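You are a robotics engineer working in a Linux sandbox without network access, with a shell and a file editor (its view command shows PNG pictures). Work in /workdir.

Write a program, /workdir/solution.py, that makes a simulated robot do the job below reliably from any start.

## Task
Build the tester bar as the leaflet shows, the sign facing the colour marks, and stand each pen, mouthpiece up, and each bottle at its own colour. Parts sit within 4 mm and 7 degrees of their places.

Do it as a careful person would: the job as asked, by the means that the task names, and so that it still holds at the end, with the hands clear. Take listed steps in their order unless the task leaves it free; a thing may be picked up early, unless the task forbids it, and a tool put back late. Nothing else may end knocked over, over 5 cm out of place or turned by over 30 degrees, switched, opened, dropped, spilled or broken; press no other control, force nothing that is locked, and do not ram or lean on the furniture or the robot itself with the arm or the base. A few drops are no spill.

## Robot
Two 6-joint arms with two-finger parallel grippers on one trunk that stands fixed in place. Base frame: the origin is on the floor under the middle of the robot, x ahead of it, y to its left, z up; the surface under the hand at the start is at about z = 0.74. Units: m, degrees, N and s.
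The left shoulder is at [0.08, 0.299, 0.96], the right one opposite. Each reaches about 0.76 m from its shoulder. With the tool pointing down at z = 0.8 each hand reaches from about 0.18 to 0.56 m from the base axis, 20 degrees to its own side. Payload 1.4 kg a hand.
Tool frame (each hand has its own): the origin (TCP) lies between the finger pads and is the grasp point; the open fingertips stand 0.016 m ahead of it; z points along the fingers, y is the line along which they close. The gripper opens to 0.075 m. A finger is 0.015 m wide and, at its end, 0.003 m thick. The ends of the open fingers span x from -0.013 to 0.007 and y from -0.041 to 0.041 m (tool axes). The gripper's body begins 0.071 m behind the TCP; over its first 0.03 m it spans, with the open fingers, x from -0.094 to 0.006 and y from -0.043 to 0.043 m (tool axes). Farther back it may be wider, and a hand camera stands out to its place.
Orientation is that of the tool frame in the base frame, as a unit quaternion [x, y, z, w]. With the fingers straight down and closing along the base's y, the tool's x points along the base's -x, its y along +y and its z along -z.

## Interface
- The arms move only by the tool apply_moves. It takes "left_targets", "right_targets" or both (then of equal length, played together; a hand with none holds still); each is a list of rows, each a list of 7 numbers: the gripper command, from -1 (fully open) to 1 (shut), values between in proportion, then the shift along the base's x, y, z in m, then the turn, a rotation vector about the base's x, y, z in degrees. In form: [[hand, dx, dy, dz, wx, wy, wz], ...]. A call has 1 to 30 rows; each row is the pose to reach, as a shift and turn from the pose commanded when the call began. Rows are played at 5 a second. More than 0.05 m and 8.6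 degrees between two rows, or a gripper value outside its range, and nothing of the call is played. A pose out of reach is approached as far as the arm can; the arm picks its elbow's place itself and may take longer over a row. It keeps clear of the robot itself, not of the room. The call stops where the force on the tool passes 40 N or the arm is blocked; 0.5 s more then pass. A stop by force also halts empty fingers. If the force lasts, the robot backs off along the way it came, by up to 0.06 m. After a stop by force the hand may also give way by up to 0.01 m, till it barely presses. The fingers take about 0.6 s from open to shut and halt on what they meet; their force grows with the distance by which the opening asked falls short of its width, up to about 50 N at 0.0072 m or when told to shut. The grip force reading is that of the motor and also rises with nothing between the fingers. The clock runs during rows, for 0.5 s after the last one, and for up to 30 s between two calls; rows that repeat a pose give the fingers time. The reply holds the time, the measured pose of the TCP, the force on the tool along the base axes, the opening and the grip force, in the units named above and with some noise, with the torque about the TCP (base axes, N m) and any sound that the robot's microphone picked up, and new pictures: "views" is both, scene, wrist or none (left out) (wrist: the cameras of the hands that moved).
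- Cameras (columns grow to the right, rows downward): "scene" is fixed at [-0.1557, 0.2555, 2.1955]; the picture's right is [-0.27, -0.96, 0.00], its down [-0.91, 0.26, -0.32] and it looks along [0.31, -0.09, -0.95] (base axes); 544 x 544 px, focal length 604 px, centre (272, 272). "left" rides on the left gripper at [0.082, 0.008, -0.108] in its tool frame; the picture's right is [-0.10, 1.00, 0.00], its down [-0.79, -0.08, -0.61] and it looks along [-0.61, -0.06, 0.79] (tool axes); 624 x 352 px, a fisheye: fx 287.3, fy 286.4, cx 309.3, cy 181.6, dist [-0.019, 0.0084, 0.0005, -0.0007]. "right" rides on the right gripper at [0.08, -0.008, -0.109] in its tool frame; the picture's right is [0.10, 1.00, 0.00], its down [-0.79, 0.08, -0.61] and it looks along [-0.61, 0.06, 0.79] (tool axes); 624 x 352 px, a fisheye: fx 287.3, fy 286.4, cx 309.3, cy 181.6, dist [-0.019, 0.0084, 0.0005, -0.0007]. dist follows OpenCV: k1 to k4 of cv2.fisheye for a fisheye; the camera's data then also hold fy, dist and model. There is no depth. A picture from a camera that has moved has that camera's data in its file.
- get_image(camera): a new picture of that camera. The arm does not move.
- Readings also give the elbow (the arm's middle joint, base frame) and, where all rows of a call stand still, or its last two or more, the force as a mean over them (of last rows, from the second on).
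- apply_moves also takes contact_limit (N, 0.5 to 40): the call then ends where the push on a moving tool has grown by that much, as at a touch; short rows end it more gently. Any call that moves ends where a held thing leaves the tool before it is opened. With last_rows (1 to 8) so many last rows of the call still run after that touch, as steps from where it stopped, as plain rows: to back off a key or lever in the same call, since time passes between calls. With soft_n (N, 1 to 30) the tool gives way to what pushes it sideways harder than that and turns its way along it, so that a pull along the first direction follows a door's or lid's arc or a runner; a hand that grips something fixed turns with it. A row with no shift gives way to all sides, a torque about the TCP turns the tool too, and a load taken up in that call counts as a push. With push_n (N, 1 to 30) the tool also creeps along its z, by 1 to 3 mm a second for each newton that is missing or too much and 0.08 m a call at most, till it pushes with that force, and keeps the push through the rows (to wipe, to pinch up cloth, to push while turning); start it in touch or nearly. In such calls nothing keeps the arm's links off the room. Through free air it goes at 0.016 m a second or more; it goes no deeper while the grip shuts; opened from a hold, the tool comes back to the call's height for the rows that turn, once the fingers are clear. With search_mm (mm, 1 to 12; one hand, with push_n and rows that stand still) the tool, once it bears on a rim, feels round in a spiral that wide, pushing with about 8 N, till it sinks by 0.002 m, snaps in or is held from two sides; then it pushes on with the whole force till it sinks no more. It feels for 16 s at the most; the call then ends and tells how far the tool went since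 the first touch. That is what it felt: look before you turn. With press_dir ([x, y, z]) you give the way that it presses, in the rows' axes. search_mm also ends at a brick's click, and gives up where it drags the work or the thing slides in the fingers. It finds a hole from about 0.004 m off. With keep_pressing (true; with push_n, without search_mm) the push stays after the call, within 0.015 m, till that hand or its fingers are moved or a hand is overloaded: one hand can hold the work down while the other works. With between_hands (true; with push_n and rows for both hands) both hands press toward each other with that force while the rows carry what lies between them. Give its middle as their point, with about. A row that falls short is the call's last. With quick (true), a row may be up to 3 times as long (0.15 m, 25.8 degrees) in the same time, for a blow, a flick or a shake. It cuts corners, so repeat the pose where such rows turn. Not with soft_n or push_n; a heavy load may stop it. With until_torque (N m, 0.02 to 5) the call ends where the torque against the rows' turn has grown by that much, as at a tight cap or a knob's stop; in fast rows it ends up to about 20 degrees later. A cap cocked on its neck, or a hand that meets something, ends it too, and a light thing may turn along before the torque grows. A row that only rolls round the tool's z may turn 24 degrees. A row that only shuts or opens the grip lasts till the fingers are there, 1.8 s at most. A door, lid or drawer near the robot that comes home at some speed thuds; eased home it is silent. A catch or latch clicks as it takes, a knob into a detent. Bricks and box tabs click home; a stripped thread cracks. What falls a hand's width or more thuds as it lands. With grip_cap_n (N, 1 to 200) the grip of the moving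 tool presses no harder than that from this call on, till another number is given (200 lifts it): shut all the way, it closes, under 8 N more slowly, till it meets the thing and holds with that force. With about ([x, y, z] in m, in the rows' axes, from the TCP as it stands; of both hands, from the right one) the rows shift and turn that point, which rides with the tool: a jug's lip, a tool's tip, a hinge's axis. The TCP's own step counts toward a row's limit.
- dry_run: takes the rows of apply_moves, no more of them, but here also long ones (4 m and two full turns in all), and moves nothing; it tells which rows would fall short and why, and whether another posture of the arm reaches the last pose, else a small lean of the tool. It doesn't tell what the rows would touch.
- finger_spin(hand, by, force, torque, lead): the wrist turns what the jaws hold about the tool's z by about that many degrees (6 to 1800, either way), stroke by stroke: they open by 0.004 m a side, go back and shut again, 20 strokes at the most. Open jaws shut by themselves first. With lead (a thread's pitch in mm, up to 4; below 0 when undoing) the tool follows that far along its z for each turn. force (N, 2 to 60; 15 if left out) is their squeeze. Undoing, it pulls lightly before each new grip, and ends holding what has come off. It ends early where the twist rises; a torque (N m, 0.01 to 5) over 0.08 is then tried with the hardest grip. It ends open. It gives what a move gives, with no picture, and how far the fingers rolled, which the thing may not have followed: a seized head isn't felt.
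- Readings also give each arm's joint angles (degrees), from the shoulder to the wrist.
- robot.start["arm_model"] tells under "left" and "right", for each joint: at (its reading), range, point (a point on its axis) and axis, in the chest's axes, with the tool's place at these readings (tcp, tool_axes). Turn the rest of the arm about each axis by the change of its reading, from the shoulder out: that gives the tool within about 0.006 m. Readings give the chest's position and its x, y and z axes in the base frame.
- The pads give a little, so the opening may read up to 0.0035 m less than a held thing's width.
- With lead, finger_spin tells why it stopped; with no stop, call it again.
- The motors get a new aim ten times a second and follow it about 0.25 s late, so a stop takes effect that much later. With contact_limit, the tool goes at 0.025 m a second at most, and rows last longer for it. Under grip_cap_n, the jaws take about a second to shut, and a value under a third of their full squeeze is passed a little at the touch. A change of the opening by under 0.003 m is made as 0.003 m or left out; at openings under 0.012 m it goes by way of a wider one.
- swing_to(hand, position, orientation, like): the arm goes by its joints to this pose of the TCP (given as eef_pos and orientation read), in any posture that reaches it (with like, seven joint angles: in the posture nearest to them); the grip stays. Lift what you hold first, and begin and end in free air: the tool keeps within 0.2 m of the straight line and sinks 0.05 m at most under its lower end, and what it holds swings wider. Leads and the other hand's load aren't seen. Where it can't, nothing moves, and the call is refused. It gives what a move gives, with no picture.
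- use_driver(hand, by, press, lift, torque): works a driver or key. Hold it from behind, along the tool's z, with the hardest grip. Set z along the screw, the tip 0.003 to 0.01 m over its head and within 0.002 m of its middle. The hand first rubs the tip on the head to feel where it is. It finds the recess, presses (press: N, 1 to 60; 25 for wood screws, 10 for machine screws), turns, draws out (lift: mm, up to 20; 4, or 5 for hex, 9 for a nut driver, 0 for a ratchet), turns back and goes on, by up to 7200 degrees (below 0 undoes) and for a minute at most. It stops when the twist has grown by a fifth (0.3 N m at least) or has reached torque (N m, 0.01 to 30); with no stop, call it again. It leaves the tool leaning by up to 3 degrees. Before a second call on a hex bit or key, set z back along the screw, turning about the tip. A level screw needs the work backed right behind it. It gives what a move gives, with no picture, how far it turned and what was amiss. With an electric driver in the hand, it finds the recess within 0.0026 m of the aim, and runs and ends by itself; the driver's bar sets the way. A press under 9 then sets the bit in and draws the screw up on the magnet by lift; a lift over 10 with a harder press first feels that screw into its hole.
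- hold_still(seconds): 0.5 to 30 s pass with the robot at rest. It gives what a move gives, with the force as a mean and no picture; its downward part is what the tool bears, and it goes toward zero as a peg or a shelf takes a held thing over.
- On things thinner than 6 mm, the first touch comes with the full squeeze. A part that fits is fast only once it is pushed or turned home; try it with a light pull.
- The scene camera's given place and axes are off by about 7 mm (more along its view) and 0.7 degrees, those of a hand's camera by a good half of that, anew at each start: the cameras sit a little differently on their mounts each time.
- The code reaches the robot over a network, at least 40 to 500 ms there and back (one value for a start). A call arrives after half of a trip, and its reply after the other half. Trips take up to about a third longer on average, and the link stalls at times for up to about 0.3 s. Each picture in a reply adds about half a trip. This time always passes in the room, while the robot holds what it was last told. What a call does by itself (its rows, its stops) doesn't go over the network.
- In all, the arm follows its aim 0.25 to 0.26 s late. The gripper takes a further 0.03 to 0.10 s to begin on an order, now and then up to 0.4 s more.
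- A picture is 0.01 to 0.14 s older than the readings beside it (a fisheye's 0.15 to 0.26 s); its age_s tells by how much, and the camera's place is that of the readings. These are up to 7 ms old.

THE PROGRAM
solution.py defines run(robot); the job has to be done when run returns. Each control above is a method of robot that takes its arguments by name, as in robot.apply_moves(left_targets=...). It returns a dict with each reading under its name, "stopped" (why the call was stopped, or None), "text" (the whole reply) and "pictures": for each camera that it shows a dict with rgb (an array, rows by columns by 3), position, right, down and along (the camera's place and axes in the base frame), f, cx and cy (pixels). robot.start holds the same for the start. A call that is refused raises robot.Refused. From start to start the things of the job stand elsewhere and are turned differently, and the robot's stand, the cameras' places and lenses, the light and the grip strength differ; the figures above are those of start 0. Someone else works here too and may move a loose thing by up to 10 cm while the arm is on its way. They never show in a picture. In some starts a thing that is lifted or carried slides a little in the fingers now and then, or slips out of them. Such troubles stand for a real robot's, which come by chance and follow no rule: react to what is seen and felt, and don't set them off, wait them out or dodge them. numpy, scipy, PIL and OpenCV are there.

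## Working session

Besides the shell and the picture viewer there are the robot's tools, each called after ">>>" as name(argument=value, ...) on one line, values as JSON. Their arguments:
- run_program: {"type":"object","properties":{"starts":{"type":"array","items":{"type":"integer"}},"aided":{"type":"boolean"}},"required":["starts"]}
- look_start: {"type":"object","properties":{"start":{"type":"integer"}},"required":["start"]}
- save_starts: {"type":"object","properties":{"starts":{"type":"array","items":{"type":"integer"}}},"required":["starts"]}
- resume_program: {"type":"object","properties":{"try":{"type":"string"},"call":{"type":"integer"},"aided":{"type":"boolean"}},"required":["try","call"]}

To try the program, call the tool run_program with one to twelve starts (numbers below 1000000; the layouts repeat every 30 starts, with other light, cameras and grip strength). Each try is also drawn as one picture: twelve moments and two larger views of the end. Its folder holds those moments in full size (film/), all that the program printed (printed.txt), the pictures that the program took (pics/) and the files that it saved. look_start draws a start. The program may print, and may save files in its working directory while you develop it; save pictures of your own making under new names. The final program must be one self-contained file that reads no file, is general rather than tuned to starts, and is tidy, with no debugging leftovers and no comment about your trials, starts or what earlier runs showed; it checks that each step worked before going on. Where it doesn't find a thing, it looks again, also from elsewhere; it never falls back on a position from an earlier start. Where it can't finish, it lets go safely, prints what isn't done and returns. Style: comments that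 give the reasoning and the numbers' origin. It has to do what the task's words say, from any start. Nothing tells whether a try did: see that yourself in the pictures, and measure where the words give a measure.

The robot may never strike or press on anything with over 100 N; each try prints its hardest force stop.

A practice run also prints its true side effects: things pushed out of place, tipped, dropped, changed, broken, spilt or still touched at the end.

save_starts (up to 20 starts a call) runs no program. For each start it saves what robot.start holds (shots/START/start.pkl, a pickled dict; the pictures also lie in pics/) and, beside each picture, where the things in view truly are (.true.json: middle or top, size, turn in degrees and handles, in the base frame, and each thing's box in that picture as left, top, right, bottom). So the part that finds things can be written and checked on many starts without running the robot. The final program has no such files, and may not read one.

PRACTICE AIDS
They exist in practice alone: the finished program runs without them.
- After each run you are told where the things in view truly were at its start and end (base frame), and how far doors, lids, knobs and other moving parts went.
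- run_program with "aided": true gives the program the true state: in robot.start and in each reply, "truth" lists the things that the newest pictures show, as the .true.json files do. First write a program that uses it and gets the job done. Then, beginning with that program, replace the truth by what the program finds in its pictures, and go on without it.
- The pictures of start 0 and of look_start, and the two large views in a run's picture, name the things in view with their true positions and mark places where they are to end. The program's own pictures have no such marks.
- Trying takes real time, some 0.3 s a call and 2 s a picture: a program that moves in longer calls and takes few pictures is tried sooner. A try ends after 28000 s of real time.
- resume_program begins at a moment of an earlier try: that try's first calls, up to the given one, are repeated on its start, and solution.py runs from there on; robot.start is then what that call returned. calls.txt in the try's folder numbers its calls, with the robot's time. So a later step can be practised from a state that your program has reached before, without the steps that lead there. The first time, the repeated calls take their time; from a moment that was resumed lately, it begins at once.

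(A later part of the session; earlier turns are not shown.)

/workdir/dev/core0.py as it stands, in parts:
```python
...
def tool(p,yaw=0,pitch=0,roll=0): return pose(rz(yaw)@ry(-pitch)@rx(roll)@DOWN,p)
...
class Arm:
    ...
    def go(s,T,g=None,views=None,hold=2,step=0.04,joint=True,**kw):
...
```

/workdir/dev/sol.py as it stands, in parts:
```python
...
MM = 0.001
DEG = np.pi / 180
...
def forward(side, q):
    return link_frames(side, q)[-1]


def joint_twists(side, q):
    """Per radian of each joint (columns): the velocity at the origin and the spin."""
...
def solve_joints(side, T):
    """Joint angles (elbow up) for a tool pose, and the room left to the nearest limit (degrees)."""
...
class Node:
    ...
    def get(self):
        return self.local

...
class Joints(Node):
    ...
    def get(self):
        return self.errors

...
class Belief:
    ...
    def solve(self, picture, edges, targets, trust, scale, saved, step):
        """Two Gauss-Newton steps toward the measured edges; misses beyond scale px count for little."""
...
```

```bash
cd /workdir && python3 -c "import matplotlib; print(matplotlib.__version__)"; cat > /tmp/an.py <<'EOF'
import sys; sys.path.insert(0,'/workdir/dev')
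from sol import *
import pickle
np.set_printoptions(precision=2,suppress=True,linewidth=200)
L=pickle.load(open('runs/008_start1/log.pkl','rb'))
def fine(r,s='right'):
    q=np.array(r[s+'_joint angles'])[[0,1,3,4,5,6]]
    T=forward(s,q); W=joint_twists(s,q)*DEG; Jp=W[:3]+np.cross(W[3:].T,T[:3,3]).T
    e=np.array(r[s+'_eef_pos'])-T[:3,3]
    return q+Jp.T@np.linalg.solve(Jp@Jp.T+np.eye(3)*(.1*MM/.1)**2,e),e
E=np.array([fine(r)[1] for r in L]); print(E.mean(0)*1000,E.std(0)*1000)
for j in range(6):
    S=[r for r in L if r.get('tag')==j]; Q=np.array([fine(r)[0] for r in S]); C=np.array([r['q'] for r in S])
    print(j,'cmd-q',(C-Q)[:,j]); print('   dq',np.diff(Q[:,j])); print('   others range',np.ptp(Q,axis=0))
S=[r for r in L if r.get('tag')=='z']
for r in S: print((np.array(r['right_eef_pos'])-r['cmd'][:3,3])*1000, r['q']-fine(r)[0], r['right_wrist_force'])
EOF
python3 /tmp/an.py
```

```text
[-0.08 -0.    0.12] [0.23 0.26 0.25]
0 cmd-q [ 0.16  0.23  0.29  0.15  0.12  0.2   0.18  0.32  0.41  0.51  0.36  0.48  0.44  0.33  0.38  0.38  0.34  0.26  0.35  0.29  0.23  0.33  0.24  0.3   0.33  0.16  0.1   0.05 -0.03  0.    0.04 -0.06 -0.11
 -0.13 -0.21 -0.03 -0.02 -0.08 -0.1  -0.07 -0.09 -0.17 -0.09 -0.11 -0.28 -0.21 -0.16 -0.25 -0.35 -0.28 -0.16 -0.28 -0.36 -0.42 -0.27 -0.29 -0.25 -0.21 -0.23 -0.14  0.09  0.08  0.11  0.12  0.21  0.27
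  0.14  0.24]
   dq [ 0.03  0.04  0.24  0.13  0.02  0.12 -0.04  0.01 -0.    0.25 -0.02  0.14  0.21  0.05  0.11  0.13  0.18  0.02  0.16  0.17  0.   -0.02 -0.15 -0.13  0.07 -0.04 -0.05 -0.02 -0.13 -0.13  0.   -0.05 -0.08
 -0.02 -0.28 -0.11 -0.04 -0.08 -0.13 -0.09 -0.02 -0.18 -0.08  0.07 -0.17 -0.14 -0.01  0.   -0.17 -0.22  0.02 -0.02 -0.04 -0.25 -0.09  0.06  0.06  0.12  0.01 -0.12  0.1   0.08  0.09  0.01  0.04  0.22
  0.01]
   others range [2.79 0.44 0.2  0.16 0.34 0.7 ]
1 cmd-q [-0.25 -0.15 -0.09  0.03  0.11  0.21  0.29  0.3   0.42  0.52  0.63  0.73  0.76  0.8   0.88  0.4   0.47  0.51  0.49  0.59  0.68  0.74  0.68  0.56  0.45  0.37  0.25  0.16  0.06 -0.06 -0.16 -0.27 -0.36
 -0.45 -0.57 -0.64 -0.75 -0.84 -0.88 -0.98 -0.91 -1.01 -0.74 -0.85 -0.92 -1.04 -0.96 -1.05 -0.93 -1.   -0.77 -0.83 -0.92 -0.95 -0.52 -0.63 -0.43 -0.33 -0.22 -0.18 -0.07 -0.04  0.07  0.17  0.26  0.36
  0.33  0.42]
   dq [ 0.    0.04 -0.02  0.02  0.    0.02  0.09 -0.02  0.   -0.01  0.    0.07  0.06  0.02  0.58  0.03  0.06  0.12  0.    0.    0.04 -0.03  0.02  0.01 -0.02  0.02 -0.01  0.    0.02  0.01  0.   -0.01 -0.01
  0.01 -0.02  0.01 -0.01 -0.06  0.   -0.17  0.   -0.37  0.01 -0.03  0.03 -0.18 -0.01 -0.21 -0.04 -0.33 -0.04 -0.01 -0.07 -0.53  0.01 -0.1   0.   -0.01  0.06 -0.01  0.07 -0.01  0.    0.01 -0.    0.13
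  0.01]
   others range [0.3  2.15 0.31 0.43 0.21 0.11]
2 cmd-q [-0.02  0.04  0.13  0.03  0.12  0.22  0.24  0.33  0.14  0.07  0.11 -0.08  0.03  0.1  -0.01 -0.03  0.05 -0.04 -0.08  0.    0.02 -0.01 -0.11 -0.19 -0.28 -0.38 -0.47 -0.49 -0.57 -0.5  -0.56 -0.52 -0.61
 -0.59 -0.47 -0.42 -0.2  -0.3  -0.29 -0.37 -0.24 -0.3  -0.38 -0.48 -0.57 -0.21 -0.32 -0.03 -0.13  0.32  0.24  0.14  0.09 -0.   -0.1  -0.19 -0.09  0.01  0.11  0.16  0.33  0.43  0.48  0.6   0.49  0.59
  0.58  0.52]
   dq [ 0.04  0.    0.2   0.01  0.    0.08  0.    0.29  0.17  0.06  0.28 -0.    0.03  0.21  0.13  0.02  0.19  0.14  0.01  0.08  0.13 -0.   -0.02 -0.01 -0.   -0.01 -0.08 -0.02 -0.17 -0.04 -0.14 -0.   -0.12
 -0.22 -0.16 -0.31 -0.   -0.11 -0.02 -0.22 -0.05 -0.02  0.   -0.01 -0.46  0.01 -0.4  -0.   -0.54 -0.02 -0.   -0.05 -0.    0.   -0.01 -0.    0.    0.    0.05 -0.07  0.    0.05 -0.02  0.2   0.01  0.11
  0.15]
   others range [0.28 0.39 3.24 0.79 0.13 0.11]
3 cmd-q [-0.2  -0.09  0.04  0.2   0.22  0.31  0.42  0.51  0.59  0.17  0.28  0.38  0.46  0.57  0.69  0.36  0.45  0.55  0.65  0.75  0.19  0.19  0.1   0.01 -0.09 -0.02 -0.12 -0.21 -0.3  -0.31 -0.41 -0.5  -0.6
 -0.1  -0.15 -0.29 -0.39 -0.48 -0.57 -0.67  0.01 -0.09 -0.18 -0.27 -0.4  -0.5  -0.59 -0.62 -0.79 -0.87 -0.22 -0.32 -0.41 -0.52 -0.6  -0.71 -0.6  -0.5  -0.41 -0.29 -0.19 -0.09  0.01  0.1   0.19  0.16
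  0.05  0.12]
   dq [-0.02 -0.03 -0.06  0.08  0.01 -0.01  0.01  0.02  0.52 -0.01 -0.    0.01 -0.   -0.02  0.42  0.02 -0.    0.01  0.    0.66  0.1  -0.01 -0.01 -0.   -0.17  0.   -0.01 -0.02 -0.09  0.   -0.01 -0.   -0.61
 -0.05  0.04  0.   -0.01 -0.01 -0.   -0.79  0.01 -0.02 -0.01  0.03  0.   -0.01 -0.07  0.06 -0.01 -0.75 -0.   -0.01  0.   -0.01  0.   -0.01 -0.01  0.01 -0.02 -0.01  0.    0.01  0.01  0.01  0.13  0.21
  0.03]
   others range [0.27 0.09 0.82 2.52 0.15 0.11]
4 cmd-q [ 0.1   0.2  -0.02  0.18  0.27  0.2   0.39  0.49  0.57  0.4   0.52  0.62  0.72  0.6   0.6   0.67  0.77  0.88  0.5   0.59  0.68  0.88  0.7   0.5   0.5   0.4   0.3   0.18  0.09  0.01 -0.09 -0.19 -0.02
 -0.21 -0.32 -0.43 -0.3  -0.4  -0.2  -0.21 -0.41 -0.43 -0.53 -0.29 -0.48 -0.59 -0.72 -0.32 -0.43 -0.52 -0.41 -0.6  -0.72 -0.82 -0.72 -0.81 -0.69 -0.59 -0.49 -0.31 -0.21 -0.22 -0.1  -0.    0.1   0.19
  0.29  0.38]
   dq [ 0.    0.32 -0.1   0.01  0.17 -0.09  0.    0.01  0.27 -0.01  0.   -0.    0.22  0.1   0.03  0.   -0.01  0.48  0.01  0.   -0.1   0.07  0.1  -0.1   0.    0.    0.02 -0.01 -0.02  0.    0.   -0.27  0.09
  0.01  0.   -0.23  0.   -0.3  -0.09  0.1  -0.09  0.   -0.34  0.09  0.01  0.03 -0.5   0.01 -0.01 -0.21  0.09  0.02 -0.   -0.2  -0.01 -0.01  0.   -0.   -0.08  0.    0.11 -0.02  0.    0.    0.    0.
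  0.01]
   others range [0.33 0.1  0.26 0.43 1.99 0.21]
5 cmd-q [ 0.1  -0.    0.1   0.2   0.3   0.4   0.5   0.6   0.2   0.3   0.29  0.19  0.3   0.4   0.5   0.6   0.49  0.6   0.7   0.6   0.7   0.59  0.49  0.39  0.29  0.19  0.09 -0.01 -0.1  -0.21 -0.31 -0.41 -0.2
 -0.31 -0.41 -0.51 -0.31 -0.4  -0.5  -0.6  -0.71 -0.61 -0.51 -0.61 -0.71 -0.81 -0.51 -0.6  -0.5  -0.6  -0.41 -0.51 -0.61 -0.7  -0.8  -0.8  -0.7  -0.6  -0.41 -0.31 -0.3  -0.21 -0.11 -0.    0.09  0.09
  0.19  0.3 ]
   dq [ 0.21 -0.01  0.   -0.01  0.    0.    0.    0.5  -0.    0.11  0.2  -0.    0.   -0.   -0.    0.21 -0.01  0.    0.2  -0.    0.21 -0.    0.    0.    0.    0.    0.   -0.01  0.01  0.    0.   -0.31  0.
  0.    0.   -0.3  -0.    0.    0.    0.   -0.2  -0.2   0.    0.   -0.   -0.4  -0.   -0.2  -0.01 -0.29  0.   -0.   -0.01  0.   -0.09  0.   -0.   -0.09  0.    0.1   0.   -0.   -0.    0.    0.1  -0.
 -0.01]
   others range [0.27 0.15 0.12 0.31 0.4  2.1 ]
[ 0.1  0.3 -0.8] [-0.03 -0.07 -0.13  0.24  0.09  0.3 ] [1.5, 0.6, -0.1]
[ 0.1  0.2 -1.8] [-0.02 -0.12 -0.31  0.46  0.09  0.3 ] [0.4, 0.9, 0.3]
[-0.4  0.4 -2.7] [-0.11 -0.14 -0.47  0.58 -0.01  0.3 ] [0.4, 0.1, -0.6]
[-3.  -0.9 -9.1] [-0.06 -0.47 -1.24  0.86  0.1   0.3 ] [-0.4, -1.3, -2.2]
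[-1.8 -0.5 -8.7] [-0.04 -0.63 -1.    0.86  0.1   0.3 ] [-0.1, -0.4, -2.7]
[-1.3 -1.  -8.7] [ 0.06 -0.78 -0.74  0.57  0.1   0.3 ] [-0.8, 0.5, -2.9]
[-1.1 -0.3 -7.7] [-0.03 -0.67 -0.72  0.62  0.09  0.3 ] [4.0, 1.9, -1.2]
[-0.8 -0.7 -6.8] [ 0.05 -0.65 -0.53  0.41  0.1   0.3 ] [-0.9, -0.2, -1.8]
[-0.9 -0.5 -5.8] [ 0.01 -0.61 -0.34  0.18  0.08  0.3 ] [1.4, 0.6, -1.0]
[-0.9 -0.4 -4.8] [-0.   -0.57 -0.15 -0.04  0.08  0.3 ] [1.5, 0.2, -1.3]
[-1.  -0.3 -3.9] [-0.02 -0.51 -0.02 -0.21  0.09  0.3 ] [2.8, 0.5, 0.3]
[-0.3 -1.  -2.9] [ 0.11 -0.51  0.19 -0.39  0.08  0.3 ] [3.9, 0.8, 1.5]
[-0.3 -0.2 -1.6] [ 0.01 -0.42  0.33 -0.47  0.08  0.3 ] [3.5, 0.9, 0.9]
[-0.3 -0.2 -0.6] [ 0.01 -0.37  0.51 -0.7   0.08  0.3 ] [2.4, 1.4, 1.0]
[-0.4 -0.6 -0.8] [ 0.04 -0.34  0.44 -0.68  0.06  0.31] [1.9, 1.2, 0.9]
[ 0.1 -0.2  0.4] [ 0.03 -0.29  0.6  -0.72  0.07  0.3 ] [2.5, 0.7, 0.6]
[-0.3  0.7  0.2] [-0.13 -0.25  0.47 -0.55 -0.01  0.2 ] [2.8, 0.0, 1.2]
[-0.2  0.4  0.8] [-0.05 -0.22  0.59 -0.73  0.1   0.3 ] [2.9, 0.9, 0.2]
[0.5 0.9 2.2] [-0.11 -0.15  0.73 -0.69 -0.02  0.2 ] [1.4, 1.4, 1.5]
[-0.4  0.9  0.5] [-0.16 -0.12  0.33 -0.39  0.    0.2 ] [-1.2, -0.5, 0.2]
[-0.1  0.9  1.6] [-0.14 -0.06  0.49 -0.53 -0.    0.2 ] [1.3, 0.9, 1.4]
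[0.  0.4 2.2] [-0.07  0.02  0.52 -0.61  0.01  0.19] [1.3, 1.4, 1.6]
[-0.2  1.1  2.4] [-0.19  0.09  0.45 -0.5  -0.03  0.2 ] [4.1, 1.1, 1.9]
[ 0.1 -0.2  2.7] [ 0.04  0.13  0.49 -0.64  0.1   0.29] [3.2, 1.2, 2.8]
[0.  0.9 3.1] [-0.14  0.15  0.52 -0.58 -0.    0.2 ] [1.7, 0.6, 1.8]
[-0.2  0.7  2.5] [-0.13  0.2   0.31 -0.39 -0.01  0.2 ] [2.3, 0.8, 0.9]
[0.  0.2 2.7] [-0.05  0.24  0.3  -0.39 -0.    0.2 ] [0.8, 0.4, 1.4]
[ 0.4 -0.3  3.2] [ 0.07  0.3   0.31 -0.39  0.09  0.3 ] [1.4, 0.8, 3.3]
[0.2 0.  4.3] [-0.02  0.38  0.48 -0.62 -0.01  0.2 ] [0.8, 1.2, 0.7]
[0.3 0.9 5.2] [-0.12  0.45  0.53 -0.57 -0.01  0.2 ] [3.8, 1.4, 1.8]
[-0.3  0.6  4.9] [-0.11  0.51  0.44 -0.64  0.02  0.19] [1.4, 0.7, 1.4]
[0.1 0.1 4.7] [ 0.    0.5   0.39 -0.55  0.08  0.2 ] [-2.2, 0.0, 1.6]
[-0.9  0.6  4.5] [-0.15  0.56  0.31 -0.63  0.    0.2 ] [-1.1, -1.3, 1.4]
[-0.2 -0.3  4.7] [ 0.03  0.63  0.22 -0.45  0.07  0.2 ] [-3.2, -0.9, -0.2]
[0.  0.5 5.2] [-0.08  0.59  0.36 -0.51  0.01  0.19] [0.0, -0.8, 2.3]
[-0.3  0.7  5.6] [-0.12  0.66  0.37 -0.58 -0.01  0.1 ] [1.1, -0.4, 1.7]
[0.2 0.8 6.2] [-0.11  0.65  0.5  -0.62 -0.02  0.1 ] [1.4, 0.2, 3.1]Traceback (most recent call last):
  File "<string>", line 1, in <module>
    import matplotlib; print(matplotlib.__version__)
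    ^^^^^^^^^^^^^^^^^
ModuleNotFoundError: No module named 'matplotlib'
```

```bash
cd /workdir && cat > /tmp/an.py <<'EOF'
import sys; sys.path.insert(0,'/workdir/dev')
from sol import *
import pickle
np.set_printoptions(precision=2,suppress=True,linewidth=200)
for f,sl in [('008',slice(None)),('005',slice(None)),('006',slice(None)),('007',slice(0,31))]:
    L=pickle.load(open(f'runs/{f}_start1/log.pkl','rb'))[sl]
    D=[];Tq=[]
    for r in L:
        s=r['side']; q=np.array(r[s+'_joint angles'])[[0,1,3,4,5,6]]; T=forward(s,q); W=joint_twists(s,q); Jp=W[:3]+np.cross(W[3:].T,T[:3,3]).T
        tau=Jp.T@r[s+'_wrist_force']+W[3:].T@r[s+'_wrist_torque']
        D.append((solve_joints(s,r['cmd'])[0]-q)*DEG); Tq.append(tau)
    D=np.array(D);Tq=np.array(Tq)
    for j in range(6):
        m=abs(D[:,j])<3*DEG
        k=np.polyfit(D[m,j],Tq[m,j],1); print(f,j,k,'res',np.std(Tq[m,j]-np.polyval(k,D[m,j])),'lag sd',D[m,j].std()/DEG)
L=pickle.load(open(f'runs/008_start1/log.pkl','rb')); print(L[5]['text']); print(L[5].keys())
print(np.diff([r['time_s'] for r in L[:20]]))
EOF
python3 /tmp/an.py; python3 -c "
import pickle; s=pickle.load(open('/workdir/shots/1/start.pkl','rb')); print({k:v for k,v in s['pictures']['left'].items() if k!='rgb'}); print(s.keys())"
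```

```text
008 0 [-13.04  -0.03] res 0.23104458075966564 lag sd 0.12046286254606023
008 1 [-19.82   0.03] res 0.40569278647344104 lag sd 0.34733507650304735
008 2 [-90.13   0.03] res 0.7525224927222028 lag sd 0.21910791794722384
008 3 [-10.37   0.02] res 0.5082252026489098 lag sd 0.25235009500947525
008 4 [-5.11  0.01] res 0.09771412140429543 lag sd 0.2159419822385876
008 5 [-4.32 -0.02] res 0.043884521655890844 lag sd 0.2132678334272648
005 0 [-9.84 -0.02] res 0.27080931832054966 lag sd 0.2797602587824234
005 1 [13.7   0.12] res 0.5811604806218285 lag sd 0.7870716289516072
005 2 [-72.29  -0.14] res 0.9760497004527011 lag sd 0.7169093404126042
005 3 [58.14 -0.09] res 0.832131443030623 lag sd 0.4830825435451208
005 4 [-4.44  0.  ] res 0.10850942980649737 lag sd 0.4975157404952447
005 5 [-5.67 -0.  ] res 0.10286755882530893 lag sd 0.48792796836539304
{'position': array([0.2008, 0.4438, 1.0939]), 'right': array([0.0938, 0.9955, 0.0139]), 'down': array([ 0.7878, -0.0827,  0.6103]), 'along': array([ 0.6087, -0.0463, -0.792 ]), 'f': 287.3, 'cx': 309.3, 'cy': 181.6, 'fy': 286.4, 'dist': array([-0.019 ,  0.0084,  0.0005, -0.0007]), 'model': 'fisheye', 'age_s': 0.208}
dict_keys(['stopped', 'text', 'time_s', 'left_eef_pos', 'left_orientation', 'left_wrist_force', 'left_wrist_torque', 'left_grip_width', 'left_gripper_force', 'left_joint angles', 'left_elbow', 'right_eef_pos', 'right_orientation', 'right_wrist_force', 'right_wrist_torque', 'right_grip_width', 'right_gripper_force', 'right_joint angles', 'right_elbow', 'chest position', 'chest axes', 'pictures', 'arm_model'])Traceback (most recent call last):
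  File "/tmp/an.py", line 9, in <module>
    s=r['side']; q=np.array(r[s+'_joint angles'])[[0,1,3,4,5,6]]; T=forward(s,q); W=joint_twists(s,q); Jp=W[:3]+np.cross(W[3:].T,T[:3,3]).T
                            ~^^^^^^^^^^^^^^^^^^^
KeyError: 'left_joint angles'
```

```bash
cd /workdir && cat > solution.py <<'EOF'
import sys; sys.path.insert(0,'/workdir/dev')
from core0 import *
import pickle
def run(robot):
    sys.stdout=open('out.txt','w'); log=[]
    R=Arm(robot,'right',log); R.g=1
    for p,yaw,pitch in [([.45,-.38],-10,40),([.36,-.38],-10,0)]:
        R.go(tool([*p,.9],yaw,pitch)); R.go(tool([*p,.79],yaw,pitch),joint=False)
        for z in list(np.arange(.785,.715,-.005)):
            r=R.go(tool([*p,z],yaw,pitch),hold=3); r['tag']='z'
            if r['right_wrist_force'][2]>18: break
        for d in [(0,4),(0,8),(0,12),(0,0),(0,-6),(0,-12),(0,0),(6,0),(12,0),(0,0),(-6,0),(-12,0),(0,0)]:
            r=R.go(tool([p[0]+d[0]/1000,p[1]+d[1]/1000,z],yaw,pitch),hold=3); r['tag']='xy'
        for z in np.arange(z,.79,.005):
            r=R.go(tool([*p,z],yaw,pitch),hold=3); r['tag']='up'
        R.go(tool([*p,.9],yaw,pitch),joint=False)
    pickle.dump(log,open('log.pkl','wb'))
EOF
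```

```text
(no output)
```

>>> run_program(starts=[1], aided=true)

```text
start 1: the program ran to its end; ended at 124 s after 80 calls; force stops 0; side effects: none; picture: runs/009_start1/film.png
truly, at the start (base frame, m): tester bar base middle [0.424, 0.047, 0.751], turned 43.0 degrees; side panel middle [0.462, 0.378, 0.79], turned -99.0 degrees; side panel middle [0.453, 0.319, 0.79], turned -99.0 degrees; pen shelf middle [0.349, 0.32, 0.757], turned -90.0 degrees; sign middle [0.603, 0.213, 0.79], turned -93.0 degrees; brown tester pen middle [0.608, -0.236, 0.81], turned 84.0 degrees; tobacco tester bottle middle [0.393, -0.21, 0.771], turned 88.0 degrees; green tester pen middle [0.623, -0.102, 0.81], turned 84.0 degrees; menthol tester bottle middle [0.273, -0.176, 0.771], turned -102.0 degrees; yellow tester pen middle [0.603, -0.281, 0.81], turned 84.0 degrees; vanilla tester bottle middle [0.409, -0.126, 0.771], turned 70.0 degrees; red tester pen middle [0.618, -0.147, 0.81], turned 84.0 degrees; cherry tester bottle middle [0.435, -0.239, 0.771], turned -2.0 degrees; blue tester pen middle [0.613, -0.191, 0.81], turned 84.0 degrees; blueberry tester bottle middle [0.5, -0.262, 0.771], turned -4.0 degrees; shelf rest middle [0.349, 0.32, 0.747], turned -90.0 degrees
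truly, at the end (base frame, m): tester bar base middle [0.424, 0.047, 0.751], turned 43.0 degrees; side panel middle [0.462, 0.378, 0.79], turned -99.0 degrees; side panel middle [0.453, 0.319, 0.79], turned -99.0 degrees; pen shelf middle [0.349, 0.32, 0.757], turned -90.0 degrees; sign middle [0.603, 0.213, 0.79], turned -93.0 degrees; brown tester pen middle [0.608, -0.236, 0.81], turned 84.0 degrees; tobacco tester bottle middle [0.393, -0.21, 0.771], turned 88.0 degrees; green tester pen middle [0.623, -0.102, 0.81], turned 84.0 degrees; menthol tester bottle middle [0.273, -0.176, 0.771], turned -102.0 degrees; yellow tester pen middle [0.603, -0.281, 0.81], turned 84.0 degrees; vanilla tester bottle middle [0.409, -0.126, 0.771], turned 70.0 degrees; red tester pen middle [0.618, -0.147, 0.81], turned 84.0 degrees; cherry tester bottle middle [0.435, -0.239, 0.771], turned -2.0 degrees; blue tester pen middle [0.613, -0.191, 0.81], turned 84.0 degrees; blueberry tester bottle middle [0.5, -0.262, 0.771], turned -4.0 degrees; shelf rest middle [0.349, 0.32, 0.747], turned -90.0 degrees
```

```bash
cd /workdir && cat > /tmp/an.py <<'EOF'
import sys; sys.path.insert(0,'/workdir/dev')
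from sol import *
import pickle
np.set_printoptions(precision=2,suppress=True,linewidth=200,sign=' ',floatmode='fixed')
L=pickle.load(open(f'runs/009_start1/log.pkl','rb'))
D=[];Tq=[]
for r in L:
    s=r['side']; q=np.array(r[s+'_joint angles'])[[0,1,3,4,5,6]]; T=forward(s,q); W=joint_twists(s,q); Jp=W[:3]+np.cross(W[3:].T,T[:3,3]).T
    tau=Jp.T@r[s+'_wrist_force']+W[3:].T@r[s+'_wrist_torque']
    d=(solve_joints(s,r['cmd'])[0]-q); D.append(d*DEG); Tq.append(tau)
    print(r.get('tag'),'%.3f'%r['cmd'][2,3],((r[s+'_eef_pos']-r['cmd'][:3,3])*1000).round(1),d,tau,r.get(s+'_mean force'),r['stopped'])
D=np.array(D);Tq=np.array(Tq)
for j in range(6): print(j,np.polyfit(D[:,j],Tq[:,j],1),1/np.polyfit(Tq[:,j],D[:,j],1)[0])
EOF
python3 /tmp/an.py
```

```text
None 0.900 [-1.60 -0.60 -2.30] [-0.05 -0.42  0.28 -0.65 -0.35  0.11] [-0.10 -0.25 -1.22 -0.76  0.08 -0.04] [4.75, -1.76, 0.34] None
None 0.790 [ 1.70 -2.90  4.40] [ 0.25  0.59  0.22 -0.19 -0.15  0.31] [-0.04 -1.07 -0.83 -0.35  0.07 -0.03] [0.3, -0.02, 2.72] None
z 0.785 [ 0.90 -2.30  3.50] [ 0.25  0.58  0.11 -0.38 -0.15  0.31] [-0.29 -0.94 -0.68 -0.28  0.15 -0.05] [-0.67, 0.1, 2.26] None
z 0.780 [ 1.10 -2.20  4.70] [ 0.15  0.70  0.19 -0.57 -0.15  0.31] [-0.09 -1.02 -0.84 -0.34  0.05 -0.05] [0.06, -0.57, 2.43] None
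z 0.775 [ 1.10 -1.70  4.60] [ 0.15  0.73  0.13 -0.45 -0.15  0.21] [ 0.24 -1.03 -0.79 -0.34 -0.08 -0.04] [0.4, -0.72, 2.75] None
z 0.770 [ 1.60 -1.90  5.50] [ 0.15  0.87  0.16 -0.62 -0.15  0.21] [-0.60 -0.95 -1.04 -0.47  0.28 -0.12] [-0.29, -0.58, 2.46] None
z 0.765 [ 1.50 -1.70  5.90] [ 0.05  0.94  0.26 -0.88 -0.15  0.21] [-0.37 -0.95 -0.68 -0.28  0.16 -0.07] [0.72, -0.7, 2.41] None
z 0.760 [ 1.90 -2.10  4.60] [ 0.15  0.71  0.33 -0.63 -0.15  0.31] [-0.15 -0.92 -0.85 -0.37  0.09 -0.06] [-0.17, -0.09, 2.79] None
z 0.755 [ 1.60 -1.90  5.30] [ 0.15  0.90  0.08 -0.57 -0.15  0.31] [ 0.06 -0.70 -0.61 -0.26  0.02 -0.04] [0.11, -0.25, 2.83] None
z 0.750 [ 1.70 -2.00  7.50] [ 0.15  1.40  0.11 -1.09 -0.15  0.31] [ 0.15 -2.40 -0.41 -0.12 -0.09  0.02] [-3.29, 0.03, 8.6] None
z 0.745 [ 1.60 -2.40 12.10] [ 0.25  2.41  0.01 -1.90 -0.15  0.31] [-0.47 -3.54 -0.14  0.04  0.20 -0.05] [-7.06, 1.19, 14.06] None
z 0.740 [ 1.60 -2.20 16.70] [ 0.15  3.44 -0.02 -2.80 -0.15  0.31] [-0.47 -5.58 -0.13  0.01  0.21 -0.08] [-11.84, 1.9, 20.16] None
xy 0.740 [ 1.70 -5.20 16.60] [ 0.44  3.35  0.19 -2.93 -0.51  0.74] [-0.24 -4.59  0.16  0.17  0.11 -0.07] [-10.54, 0.89, 18.5] None
xy 0.740 [ 1.80 -8.50 16.30] [ 0.64  3.17  0.28 -2.75 -1.06  0.97] [-0.64 -4.33  0.46  0.31  0.38 -0.17] [-9.28, -0.08, 17.68] None
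xy 0.740 [  1.90 -11.90  16.20] [ 0.63  3.09  0.17 -2.36 -2.01  1.10] [-1.03 -4.23 -0.23 -0.04  0.55 -0.24] [-8.46, -0.83, 16.15] None
xy 0.740 [ 1.30 -3.30 16.30] [-0.65  3.34 -0.32 -2.10 -2.45 -0.19] [ 0.55 -4.91  0.61  0.28  0.03  0.09] [-12.62, 3.83, 19.82] None
xy 0.740 [  1.40   2.00  16.30] [-0.68  3.48 -0.66 -1.99 -1.22 -0.68] [ 0.67 -4.97  1.39  0.64 -0.14  0.10] [-15.01, 5.61, 22.47] None
xy 0.740 [  1.10   6.80  16.80] [-0.90  3.63 -0.92 -1.74 -0.07 -1.07] [ 0.81 -5.34  1.40  0.62 -0.34  0.16] [-15.61, 6.01, 22.74] None
xy 0.740 [ 1.50 -1.90 16.50] [ 0.15  3.44 -0.32 -2.20 -0.15  0.21] [-0.19 -5.38 -0.36 -0.13  0.05 -0.06] [-10.33, 1.22, 19.49] None
xy 0.740 [-4.20 -1.60 16.30] [ 0.06  3.99 -1.63 -1.75 -0.52  0.37] [-0.03 -4.86  1.62  0.75  0.03 -0.08] [-16.08, 2.65, 20.74] None
xy 0.740 [-9.30 -1.60 16.30] [ 0.07  4.55 -1.55 -3.79 -0.88  0.43] [-0.40 -4.93  2.52  1.40  0.27 -0.13] [-18.9, 3.03, 23.63] None
xy 0.740 [ 1.80 -2.50 16.40] [-0.25  3.34 -0.02 -2.70 -1.05  0.21] [ 0.02 -5.52 -0.34 -0.09  0.08 -0.06] [-10.41, 2.22, 20.41] None
xy 0.740 [ 7.20 -3.00 16.70] [-0.27  2.80  0.18 -1.16 -1.20  0.03] [ 0.46 -4.29 -0.51 -0.27 -0.10  0.04] [-6.78, 2.1, 15.81] None
xy 0.740 [12.50 -3.50 16.90] [-0.41  2.17  0.56  0.09 -1.25 -0.04] [ 0.63 -3.67 -1.38 -0.74 -0.15  0.05] [-2.94, 1.76, 11.01] None
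xy 0.740 [ 1.50 -2.50 16.40] [-0.15  3.34 -1.02 -0.80 -1.05  0.21] [ 0.19 -4.12  1.33  0.54  0.02 -0.01] [-14.06, 3.24, 18.7] None
up 0.740 [ 1.50 -2.50 16.40] [-0.15  3.34 -1.02 -0.80 -1.05  0.21] [ 0.15 -4.22  1.41  0.57  0.04 -0.01] [-13.48, 3.06, 18.23] None
up 0.745 [ 1.60 -2.60 11.90] [-0.15  2.31 -0.69 -0.30 -1.05  0.21] [ 0.32 -3.04  0.89  0.35 -0.04 -0.01] [-9.84, 2.46, 12.16] None
up 0.750 [ 1.50 -2.70  7.60] [-0.05  1.30 -0.49  0.31 -1.05  0.21] [ 0.19 -1.91  0.61  0.23  0.04 -0.03] [-6.36, 1.68, 6.96] None
up 0.755 [ 1.50 -2.80  3.10] [-0.05  0.40 -0.42  1.13 -0.95  0.21] [ 0.45  0.33  0.85  0.38 -0.08  0.03] [-1.93, 1.18, 0.86] None
up 0.760 [ 1.70 -2.90 -1.50] [-0.05 -0.69 -0.07  1.27 -0.95  0.21] [ 0.37  0.83  0.38  0.11 -0.07  0.04] [-0.03, 0.1, -3.06] None
up 0.765 [-2.50 -1.00 -5.40] [-0.05 -0.86 -0.04  0.32 -0.55  0.21] [ 0.08  1.06  0.47  0.18  0.02 -0.01] [0.4, 0.61, -3.57] None
up 0.770 [-2.80 -0.90 -3.90] [-0.05 -0.53 -0.14  0.18 -0.55  0.21] [ 0.07  0.93  0.81  0.37  0.03 -0.04] [-0.36, 0.82, -2.85] None
up 0.775 [-3.10 -0.60 -4.80] [-0.05 -0.67 -0.27  0.35 -0.55  0.21] [ 0.19  0.65  0.38  0.16 -0.04 -0.02] [1.21, 0.08, -3.48] None
up 0.780 [-3.80 -0.10 -5.30] [-0.05 -0.70 -0.41  0.43 -0.55  0.21] [ 0.07  0.95  0.60  0.25 -0.01  0.01] [0.3, -0.06, -3.11] None
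up 0.785 [-4.80 -0.40 -7.10] [-0.05 -0.92 -0.49  0.52 -0.45  0.21] [-0.04  1.20  1.07  0.49  0.08 -0.04] [-0.43, 0.44, -3.56] None
up 0.790 [-4.20 -0.20 -7.50] [-0.05 -1.01 -0.48  0.71 -0.45  0.21] [ 0.09  1.08  0.91  0.38  0.00 -0.00] [-0.24, 0.61, -3.7] None
None 0.900 [-2.30  0.40 -7.10] [-0.25 -0.72 -0.62  0.55 -0.55  0.01] [-0.00  0.45  0.24 -0.00  0.04 -0.02] [-0.09, 0.49, -2.57] None
None 0.900 [-2.10  2.10  0.70] [-0.22  0.72 -0.78  0.26 -0.10 -0.52] [ 0.04  0.58  1.55  0.99 -0.07  0.09] [-5.48, 1.69, -1.08] None
None 0.790 [ 0.50  1.50  1.60] [-0.32  0.51 -0.39  0.28 -0.10 -0.32] [ 0.20 -0.70 -0.21  0.27 -0.11  0.05] [-0.21, 0.07, 2.22] None
z 0.785 [ 0.20  1.80  2.70] [-0.32  0.70 -0.29 -0.00 -0.10 -0.32] [-0.02 -0.76 -0.24  0.27 -0.00  0.01] [-1.06, 0.18, 2.04] None
z 0.780 [ 0.90  1.60  2.90] [-0.32  0.59 -0.02 -0.27 -0.10 -0.32] [-0.02 -0.16  0.01  0.15 -0.04  0.03] [-0.67, 0.05, 1.91] None
z 0.775 [ 1.40  0.90  2.50] [-0.22  0.41  0.13 -0.24 -0.10 -0.32] [ 0.06 -0.20  0.13  0.30 -0.06  0.07] [-0.65, 0.18, 1.64] None
z 0.770 [ 3.10  0.20  4.20] [-0.22  0.53  0.36 -0.40 -0.10 -0.32] [-0.02 -0.67 -0.30  0.17  0.01  0.05] [0.01, 0.05, 2.23] None
z 0.765 [ 2.60  0.30  3.80] [-0.12  0.57  0.27 -0.34 -0.10 -0.32] [ 0.09 -0.58 -0.41 -0.00 -0.07  0.06] [-0.25, 0.01, 2.53] None
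z 0.760 [ 2.90  0.40  4.80] [-0.22  0.63  0.36 -0.49 -0.10 -0.32] [ 0.03 -0.52 -0.23  0.12 -0.04  0.04] [0.49, -0.22, 2.37] None
z 0.755 [ 2.50  0.50  4.20] [-0.22  0.60  0.32 -0.52 -0.10 -0.32] [ 0.09 -0.00  0.53  0.46 -0.09  0.02] [-0.98, 0.17, 1.95] None
z 0.750 [ 3.10 -0.20  5.30] [-0.12  0.68  0.46 -0.64 -0.10 -0.32] [ 0.02 -0.83 -0.32  0.21 -0.05  0.04] [0.08, 0.33, 2.78] None
z 0.745 [  3.20   0.10  10.00] [-0.12  1.47  0.59 -1.56 -0.10 -0.32] [-0.11 -1.57 -0.64  0.35  0.06 -0.03] [-0.88, 0.31, 5.67] None
z 0.740 [  3.40   0.20  14.50] [-0.22  2.18  0.69 -2.36 -0.10 -0.32] [ 0.03 -2.38 -0.68  0.69 -0.06  0.07] [-1.4, 0.33, 9.2] None
z 0.735 [  3.40   0.30  19.20] [-0.22  2.99  0.76 -3.16 -0.10 -0.32] [-0.14 -3.27 -0.92  0.90  0.03 -0.01] [-2.39, 0.5, 12.49] None
z 0.730 [  3.20   0.10  24.00] [-0.22  3.72  0.82 -4.04 -0.10 -0.32] [ 0.19 -4.18 -1.47  0.95 -0.10  0.03] [-2.05, 0.74, 15.13] None
z 0.725 [ 3.20 -0.20 28.60] [-0.12  4.36  1.05 -5.12 -0.10 -0.22] [-0.19 -4.83 -0.90  1.68  0.13 -0.03] [-4.78, 1.39, 18.98] None
xy 0.725 [ 3.80 -2.80 28.70] [ 0.21  4.23  1.34 -5.26 -0.20  0.21] [-0.18 -5.00 -1.23  1.51  0.09 -0.04] [-3.66, 0.08, 18.34] None
xy 0.725 [ 3.40 -5.90 28.50] [ 0.24  4.10  1.61 -5.40 -1.10  0.44] [-0.86 -4.84 -1.78  1.12  0.59 -0.15] [-2.09, -0.99, 17.71] None
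xy 0.725 [ 3.40 -9.40 28.30] [ 0.48  3.97  1.76 -5.44 -1.90  0.68] [-0.44 -5.20 -2.33  0.82  0.38 -0.16] [-0.33, -1.92, 17.66] None
xy 0.725 [ 3.20 -0.50 28.60] [-0.62  4.16  1.25 -5.32 -1.10 -0.32] [ 0.83 -5.14 -1.50  1.33 -0.21  0.14] [-3.56, 3.52, 19.13] None
xy 0.725 [  3.10   4.40  28.60] [-0.56  4.28  1.21 -5.59  0.50 -0.56] [ 0.84 -4.82 -1.09  1.56 -0.32  0.11] [-3.35, 3.64, 18.7] None
xy 0.725 [  3.10   9.40  28.80] [-0.98  4.31  1.03 -5.64  1.30 -0.98] [ 1.08 -4.80 -0.87  1.73 -0.49  0.18] [-3.18, 4.94, 18.52] None
xy 0.725 [  3.70   0.10  28.90] [ 0.28  3.86  1.85 -6.12  0.90  0.28] [-0.04 -5.80 -3.12  0.49  0.05 -0.08] [1.06, -0.33, 18.23] None
xy 0.725 [-2.00  0.60 28.70] [ 0.12  4.29  0.75 -5.84  0.30  0.12] [-0.27 -4.99 -0.88  1.84  0.16 -0.10] [-4.61, 0.18, 18.72] None
xy 0.725 [-7.50  1.00 28.90] [ 0.14  4.02  0.82 -6.94  0.00  0.14] [-0.34 -4.50 -0.69  1.82  0.21 -0.04] [-5.33, 0.55, 17.99] None
xy 0.725 [ 3.50 -0.40 28.80] [-0.12  3.86  1.85 -6.12 -0.10 -0.22] [ 0.43 -6.23 -3.68  0.27 -0.09  0.03] [2.55, -0.18, 18.25] None
xy 0.725 [ 9.00 -0.90 28.70] [-0.26  3.85  2.34 -5.49 -0.10 -0.46] [ 0.43 -5.93 -3.56  0.21 -0.10  0.09] [2.64, 0.69, 18.63] None
xy 0.725 [14.30 -1.00 28.80] [-0.42  3.95  2.60 -4.85 -0.10 -0.62] [ 0.53 -6.08 -3.85  0.14 -0.08  0.06] [3.93, 1.1, 19.21] None
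xy 0.725 [ 3.00 -0.70 28.60] [-0.02  4.26  1.15 -5.32 -0.10 -0.22] [ 0.27 -4.90 -1.22  1.48 -0.09  0.04] [-4.17, 1.6, 19.44] None
up 0.725 [ 3.00 -0.70 28.60] [-0.02  4.26  1.25 -5.32 -0.10 -0.22] [ 0.18 -4.74 -0.91  1.64 -0.00  0.05] [-3.78, 1.69, 19.32] None
up 0.730 [ 3.10 -0.80 23.90] [-0.02  3.52  1.22 -4.44 -0.10 -0.22] [ 0.18 -4.26 -1.06  1.24 -0.02  0.00] [-2.0, 1.6, 16.17] None
up 0.735 [ 3.20 -0.70 19.30] [-0.02  2.69  1.16 -3.66 -0.10 -0.22] [ 0.45 -3.66 -1.25  0.84 -0.15  0.03] [-0.35, 0.84, 12.55] None
up 0.740 [ 3.20 -0.90 14.60] [-0.02  1.98  1.09 -2.86 -0.10 -0.22] [ 0.77 -3.17 -1.85  0.09 -0.30  0.10] [0.67, 0.82, 9.29] None
up 0.745 [ 3.20 -0.80  9.90] [-0.02  1.17  0.99 -1.96 -0.10 -0.22] [ 0.35 -2.04 -1.61 -0.26 -0.05  0.02] [1.72, 0.62, 7.02] None
up 0.750 [ 3.30 -0.50  5.30] [-0.12  0.48  0.86 -1.14  0.00 -0.22] [ 0.06 -1.85 -1.84 -0.51  0.03  0.01] [3.4, -0.5, 2.9] None
up 0.755 [ 3.20 -0.50  0.40] [-0.02 -0.30  0.72 -0.32  0.00 -0.22] [ 0.01 -0.61 -1.11 -0.60  0.05  0.00] [2.42, 0.35, 0.24] None
up 0.760 [ 1.90 -0.20 -4.00] [-0.02 -0.97  0.56  0.31  0.00 -0.22] [-0.00 -0.14 -1.16 -0.96 -0.06  0.04] [3.14, -0.74, -2.22] None
up 0.765 [-0.50  0.70 -5.80] [-0.12 -1.33  0.37  0.26  0.00 -0.22] [ 0.09  0.27 -0.35 -0.49 -0.03 -0.00] [1.84, -0.01, -2.58] None
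up 0.770 [-1.50  1.50 -6.50] [-0.12 -1.37  0.26  0.30  0.00 -0.32] [-0.05  0.33 -0.33 -0.50  0.05 -0.00] [1.83, -0.28, -3.0] None
up 0.775 [-3.20  1.30 -6.10] [-0.12 -1.19  0.03  0.06  0.00 -0.22] [-0.09  0.74  0.60  0.04  0.06  0.01] [0.05, 0.48, -2.84] None
up 0.780 [-3.70  1.70 -5.50] [-0.12 -1.01 -0.12  0.13  0.00 -0.32] [ 0.13  0.62  0.16 -0.30 -0.14  0.04] [0.9, 0.2, -3.18] None
up 0.785 [-4.00  1.90 -6.50] [-0.12 -1.10 -0.39  0.30  0.00 -0.32] [-0.11  0.53  0.35 -0.02  0.00 -0.03] [0.25, -0.01, -2.69] None
up 0.790 [-4.80  1.90 -5.70] [-0.12 -0.89 -0.49  0.28  0.00 -0.32] [ 0.07  0.75  0.61  0.04 -0.01  0.00] [-0.12, 0.01, -2.76] None
None 0.900 [-2.90  2.20 -7.10] [-0.22 -0.78 -0.78  0.46  0.00 -0.42] [-0.10  0.63  0.17 -0.37  0.03 -0.01] [0.08, 0.32, -2.43] None
0 [-58.02  -0.02] -97.38789435706532
1 [-69.00  -0.28] -74.02384651942103
2 [-76.68  -0.03] -90.50530346477892
3 [-11.75  -0.05] -24.492638190939772
4 [-6.61 -0.03] -41.411383608568336
5 [-9.28 -0.01] -12.922397960830487
```

```bash
cd /workdir
cat > /tmp/z.py <<'EOF'
import pickle,cv2,numpy as np
def g(f,i,box,sc):
    r=pickle.load(open(f'runs/{f}_start1/log.pkl','rb'))[i]; p=list(r['pictures'].values())[0]['rgb'][::-1,::-1,::-1]
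    x,y,w,h=box; return cv2.resize(p[y:y+h,x:x+w],None,fx=sc,fy=sc,interpolation=cv2.INTER_CUBIC)
a=np.hstack([g('006',26,(0,0,624,352),1.25),g('006',29,(0,0,624,352),1.25)])
b=np.hstack([g('006',32,(0,0,624,352),1.25),g('006',35,(0,0,624,352),1.25)])
c=np.hstack([g('007',55,(208,110,208,160),3.75),g('007',77,(208,70,208,160),3.75)])
cv2.imwrite('v/a.png',np.vstack([a,b,c]))
EOF
python3 /tmp/z.py
```

```text
(no output)
```

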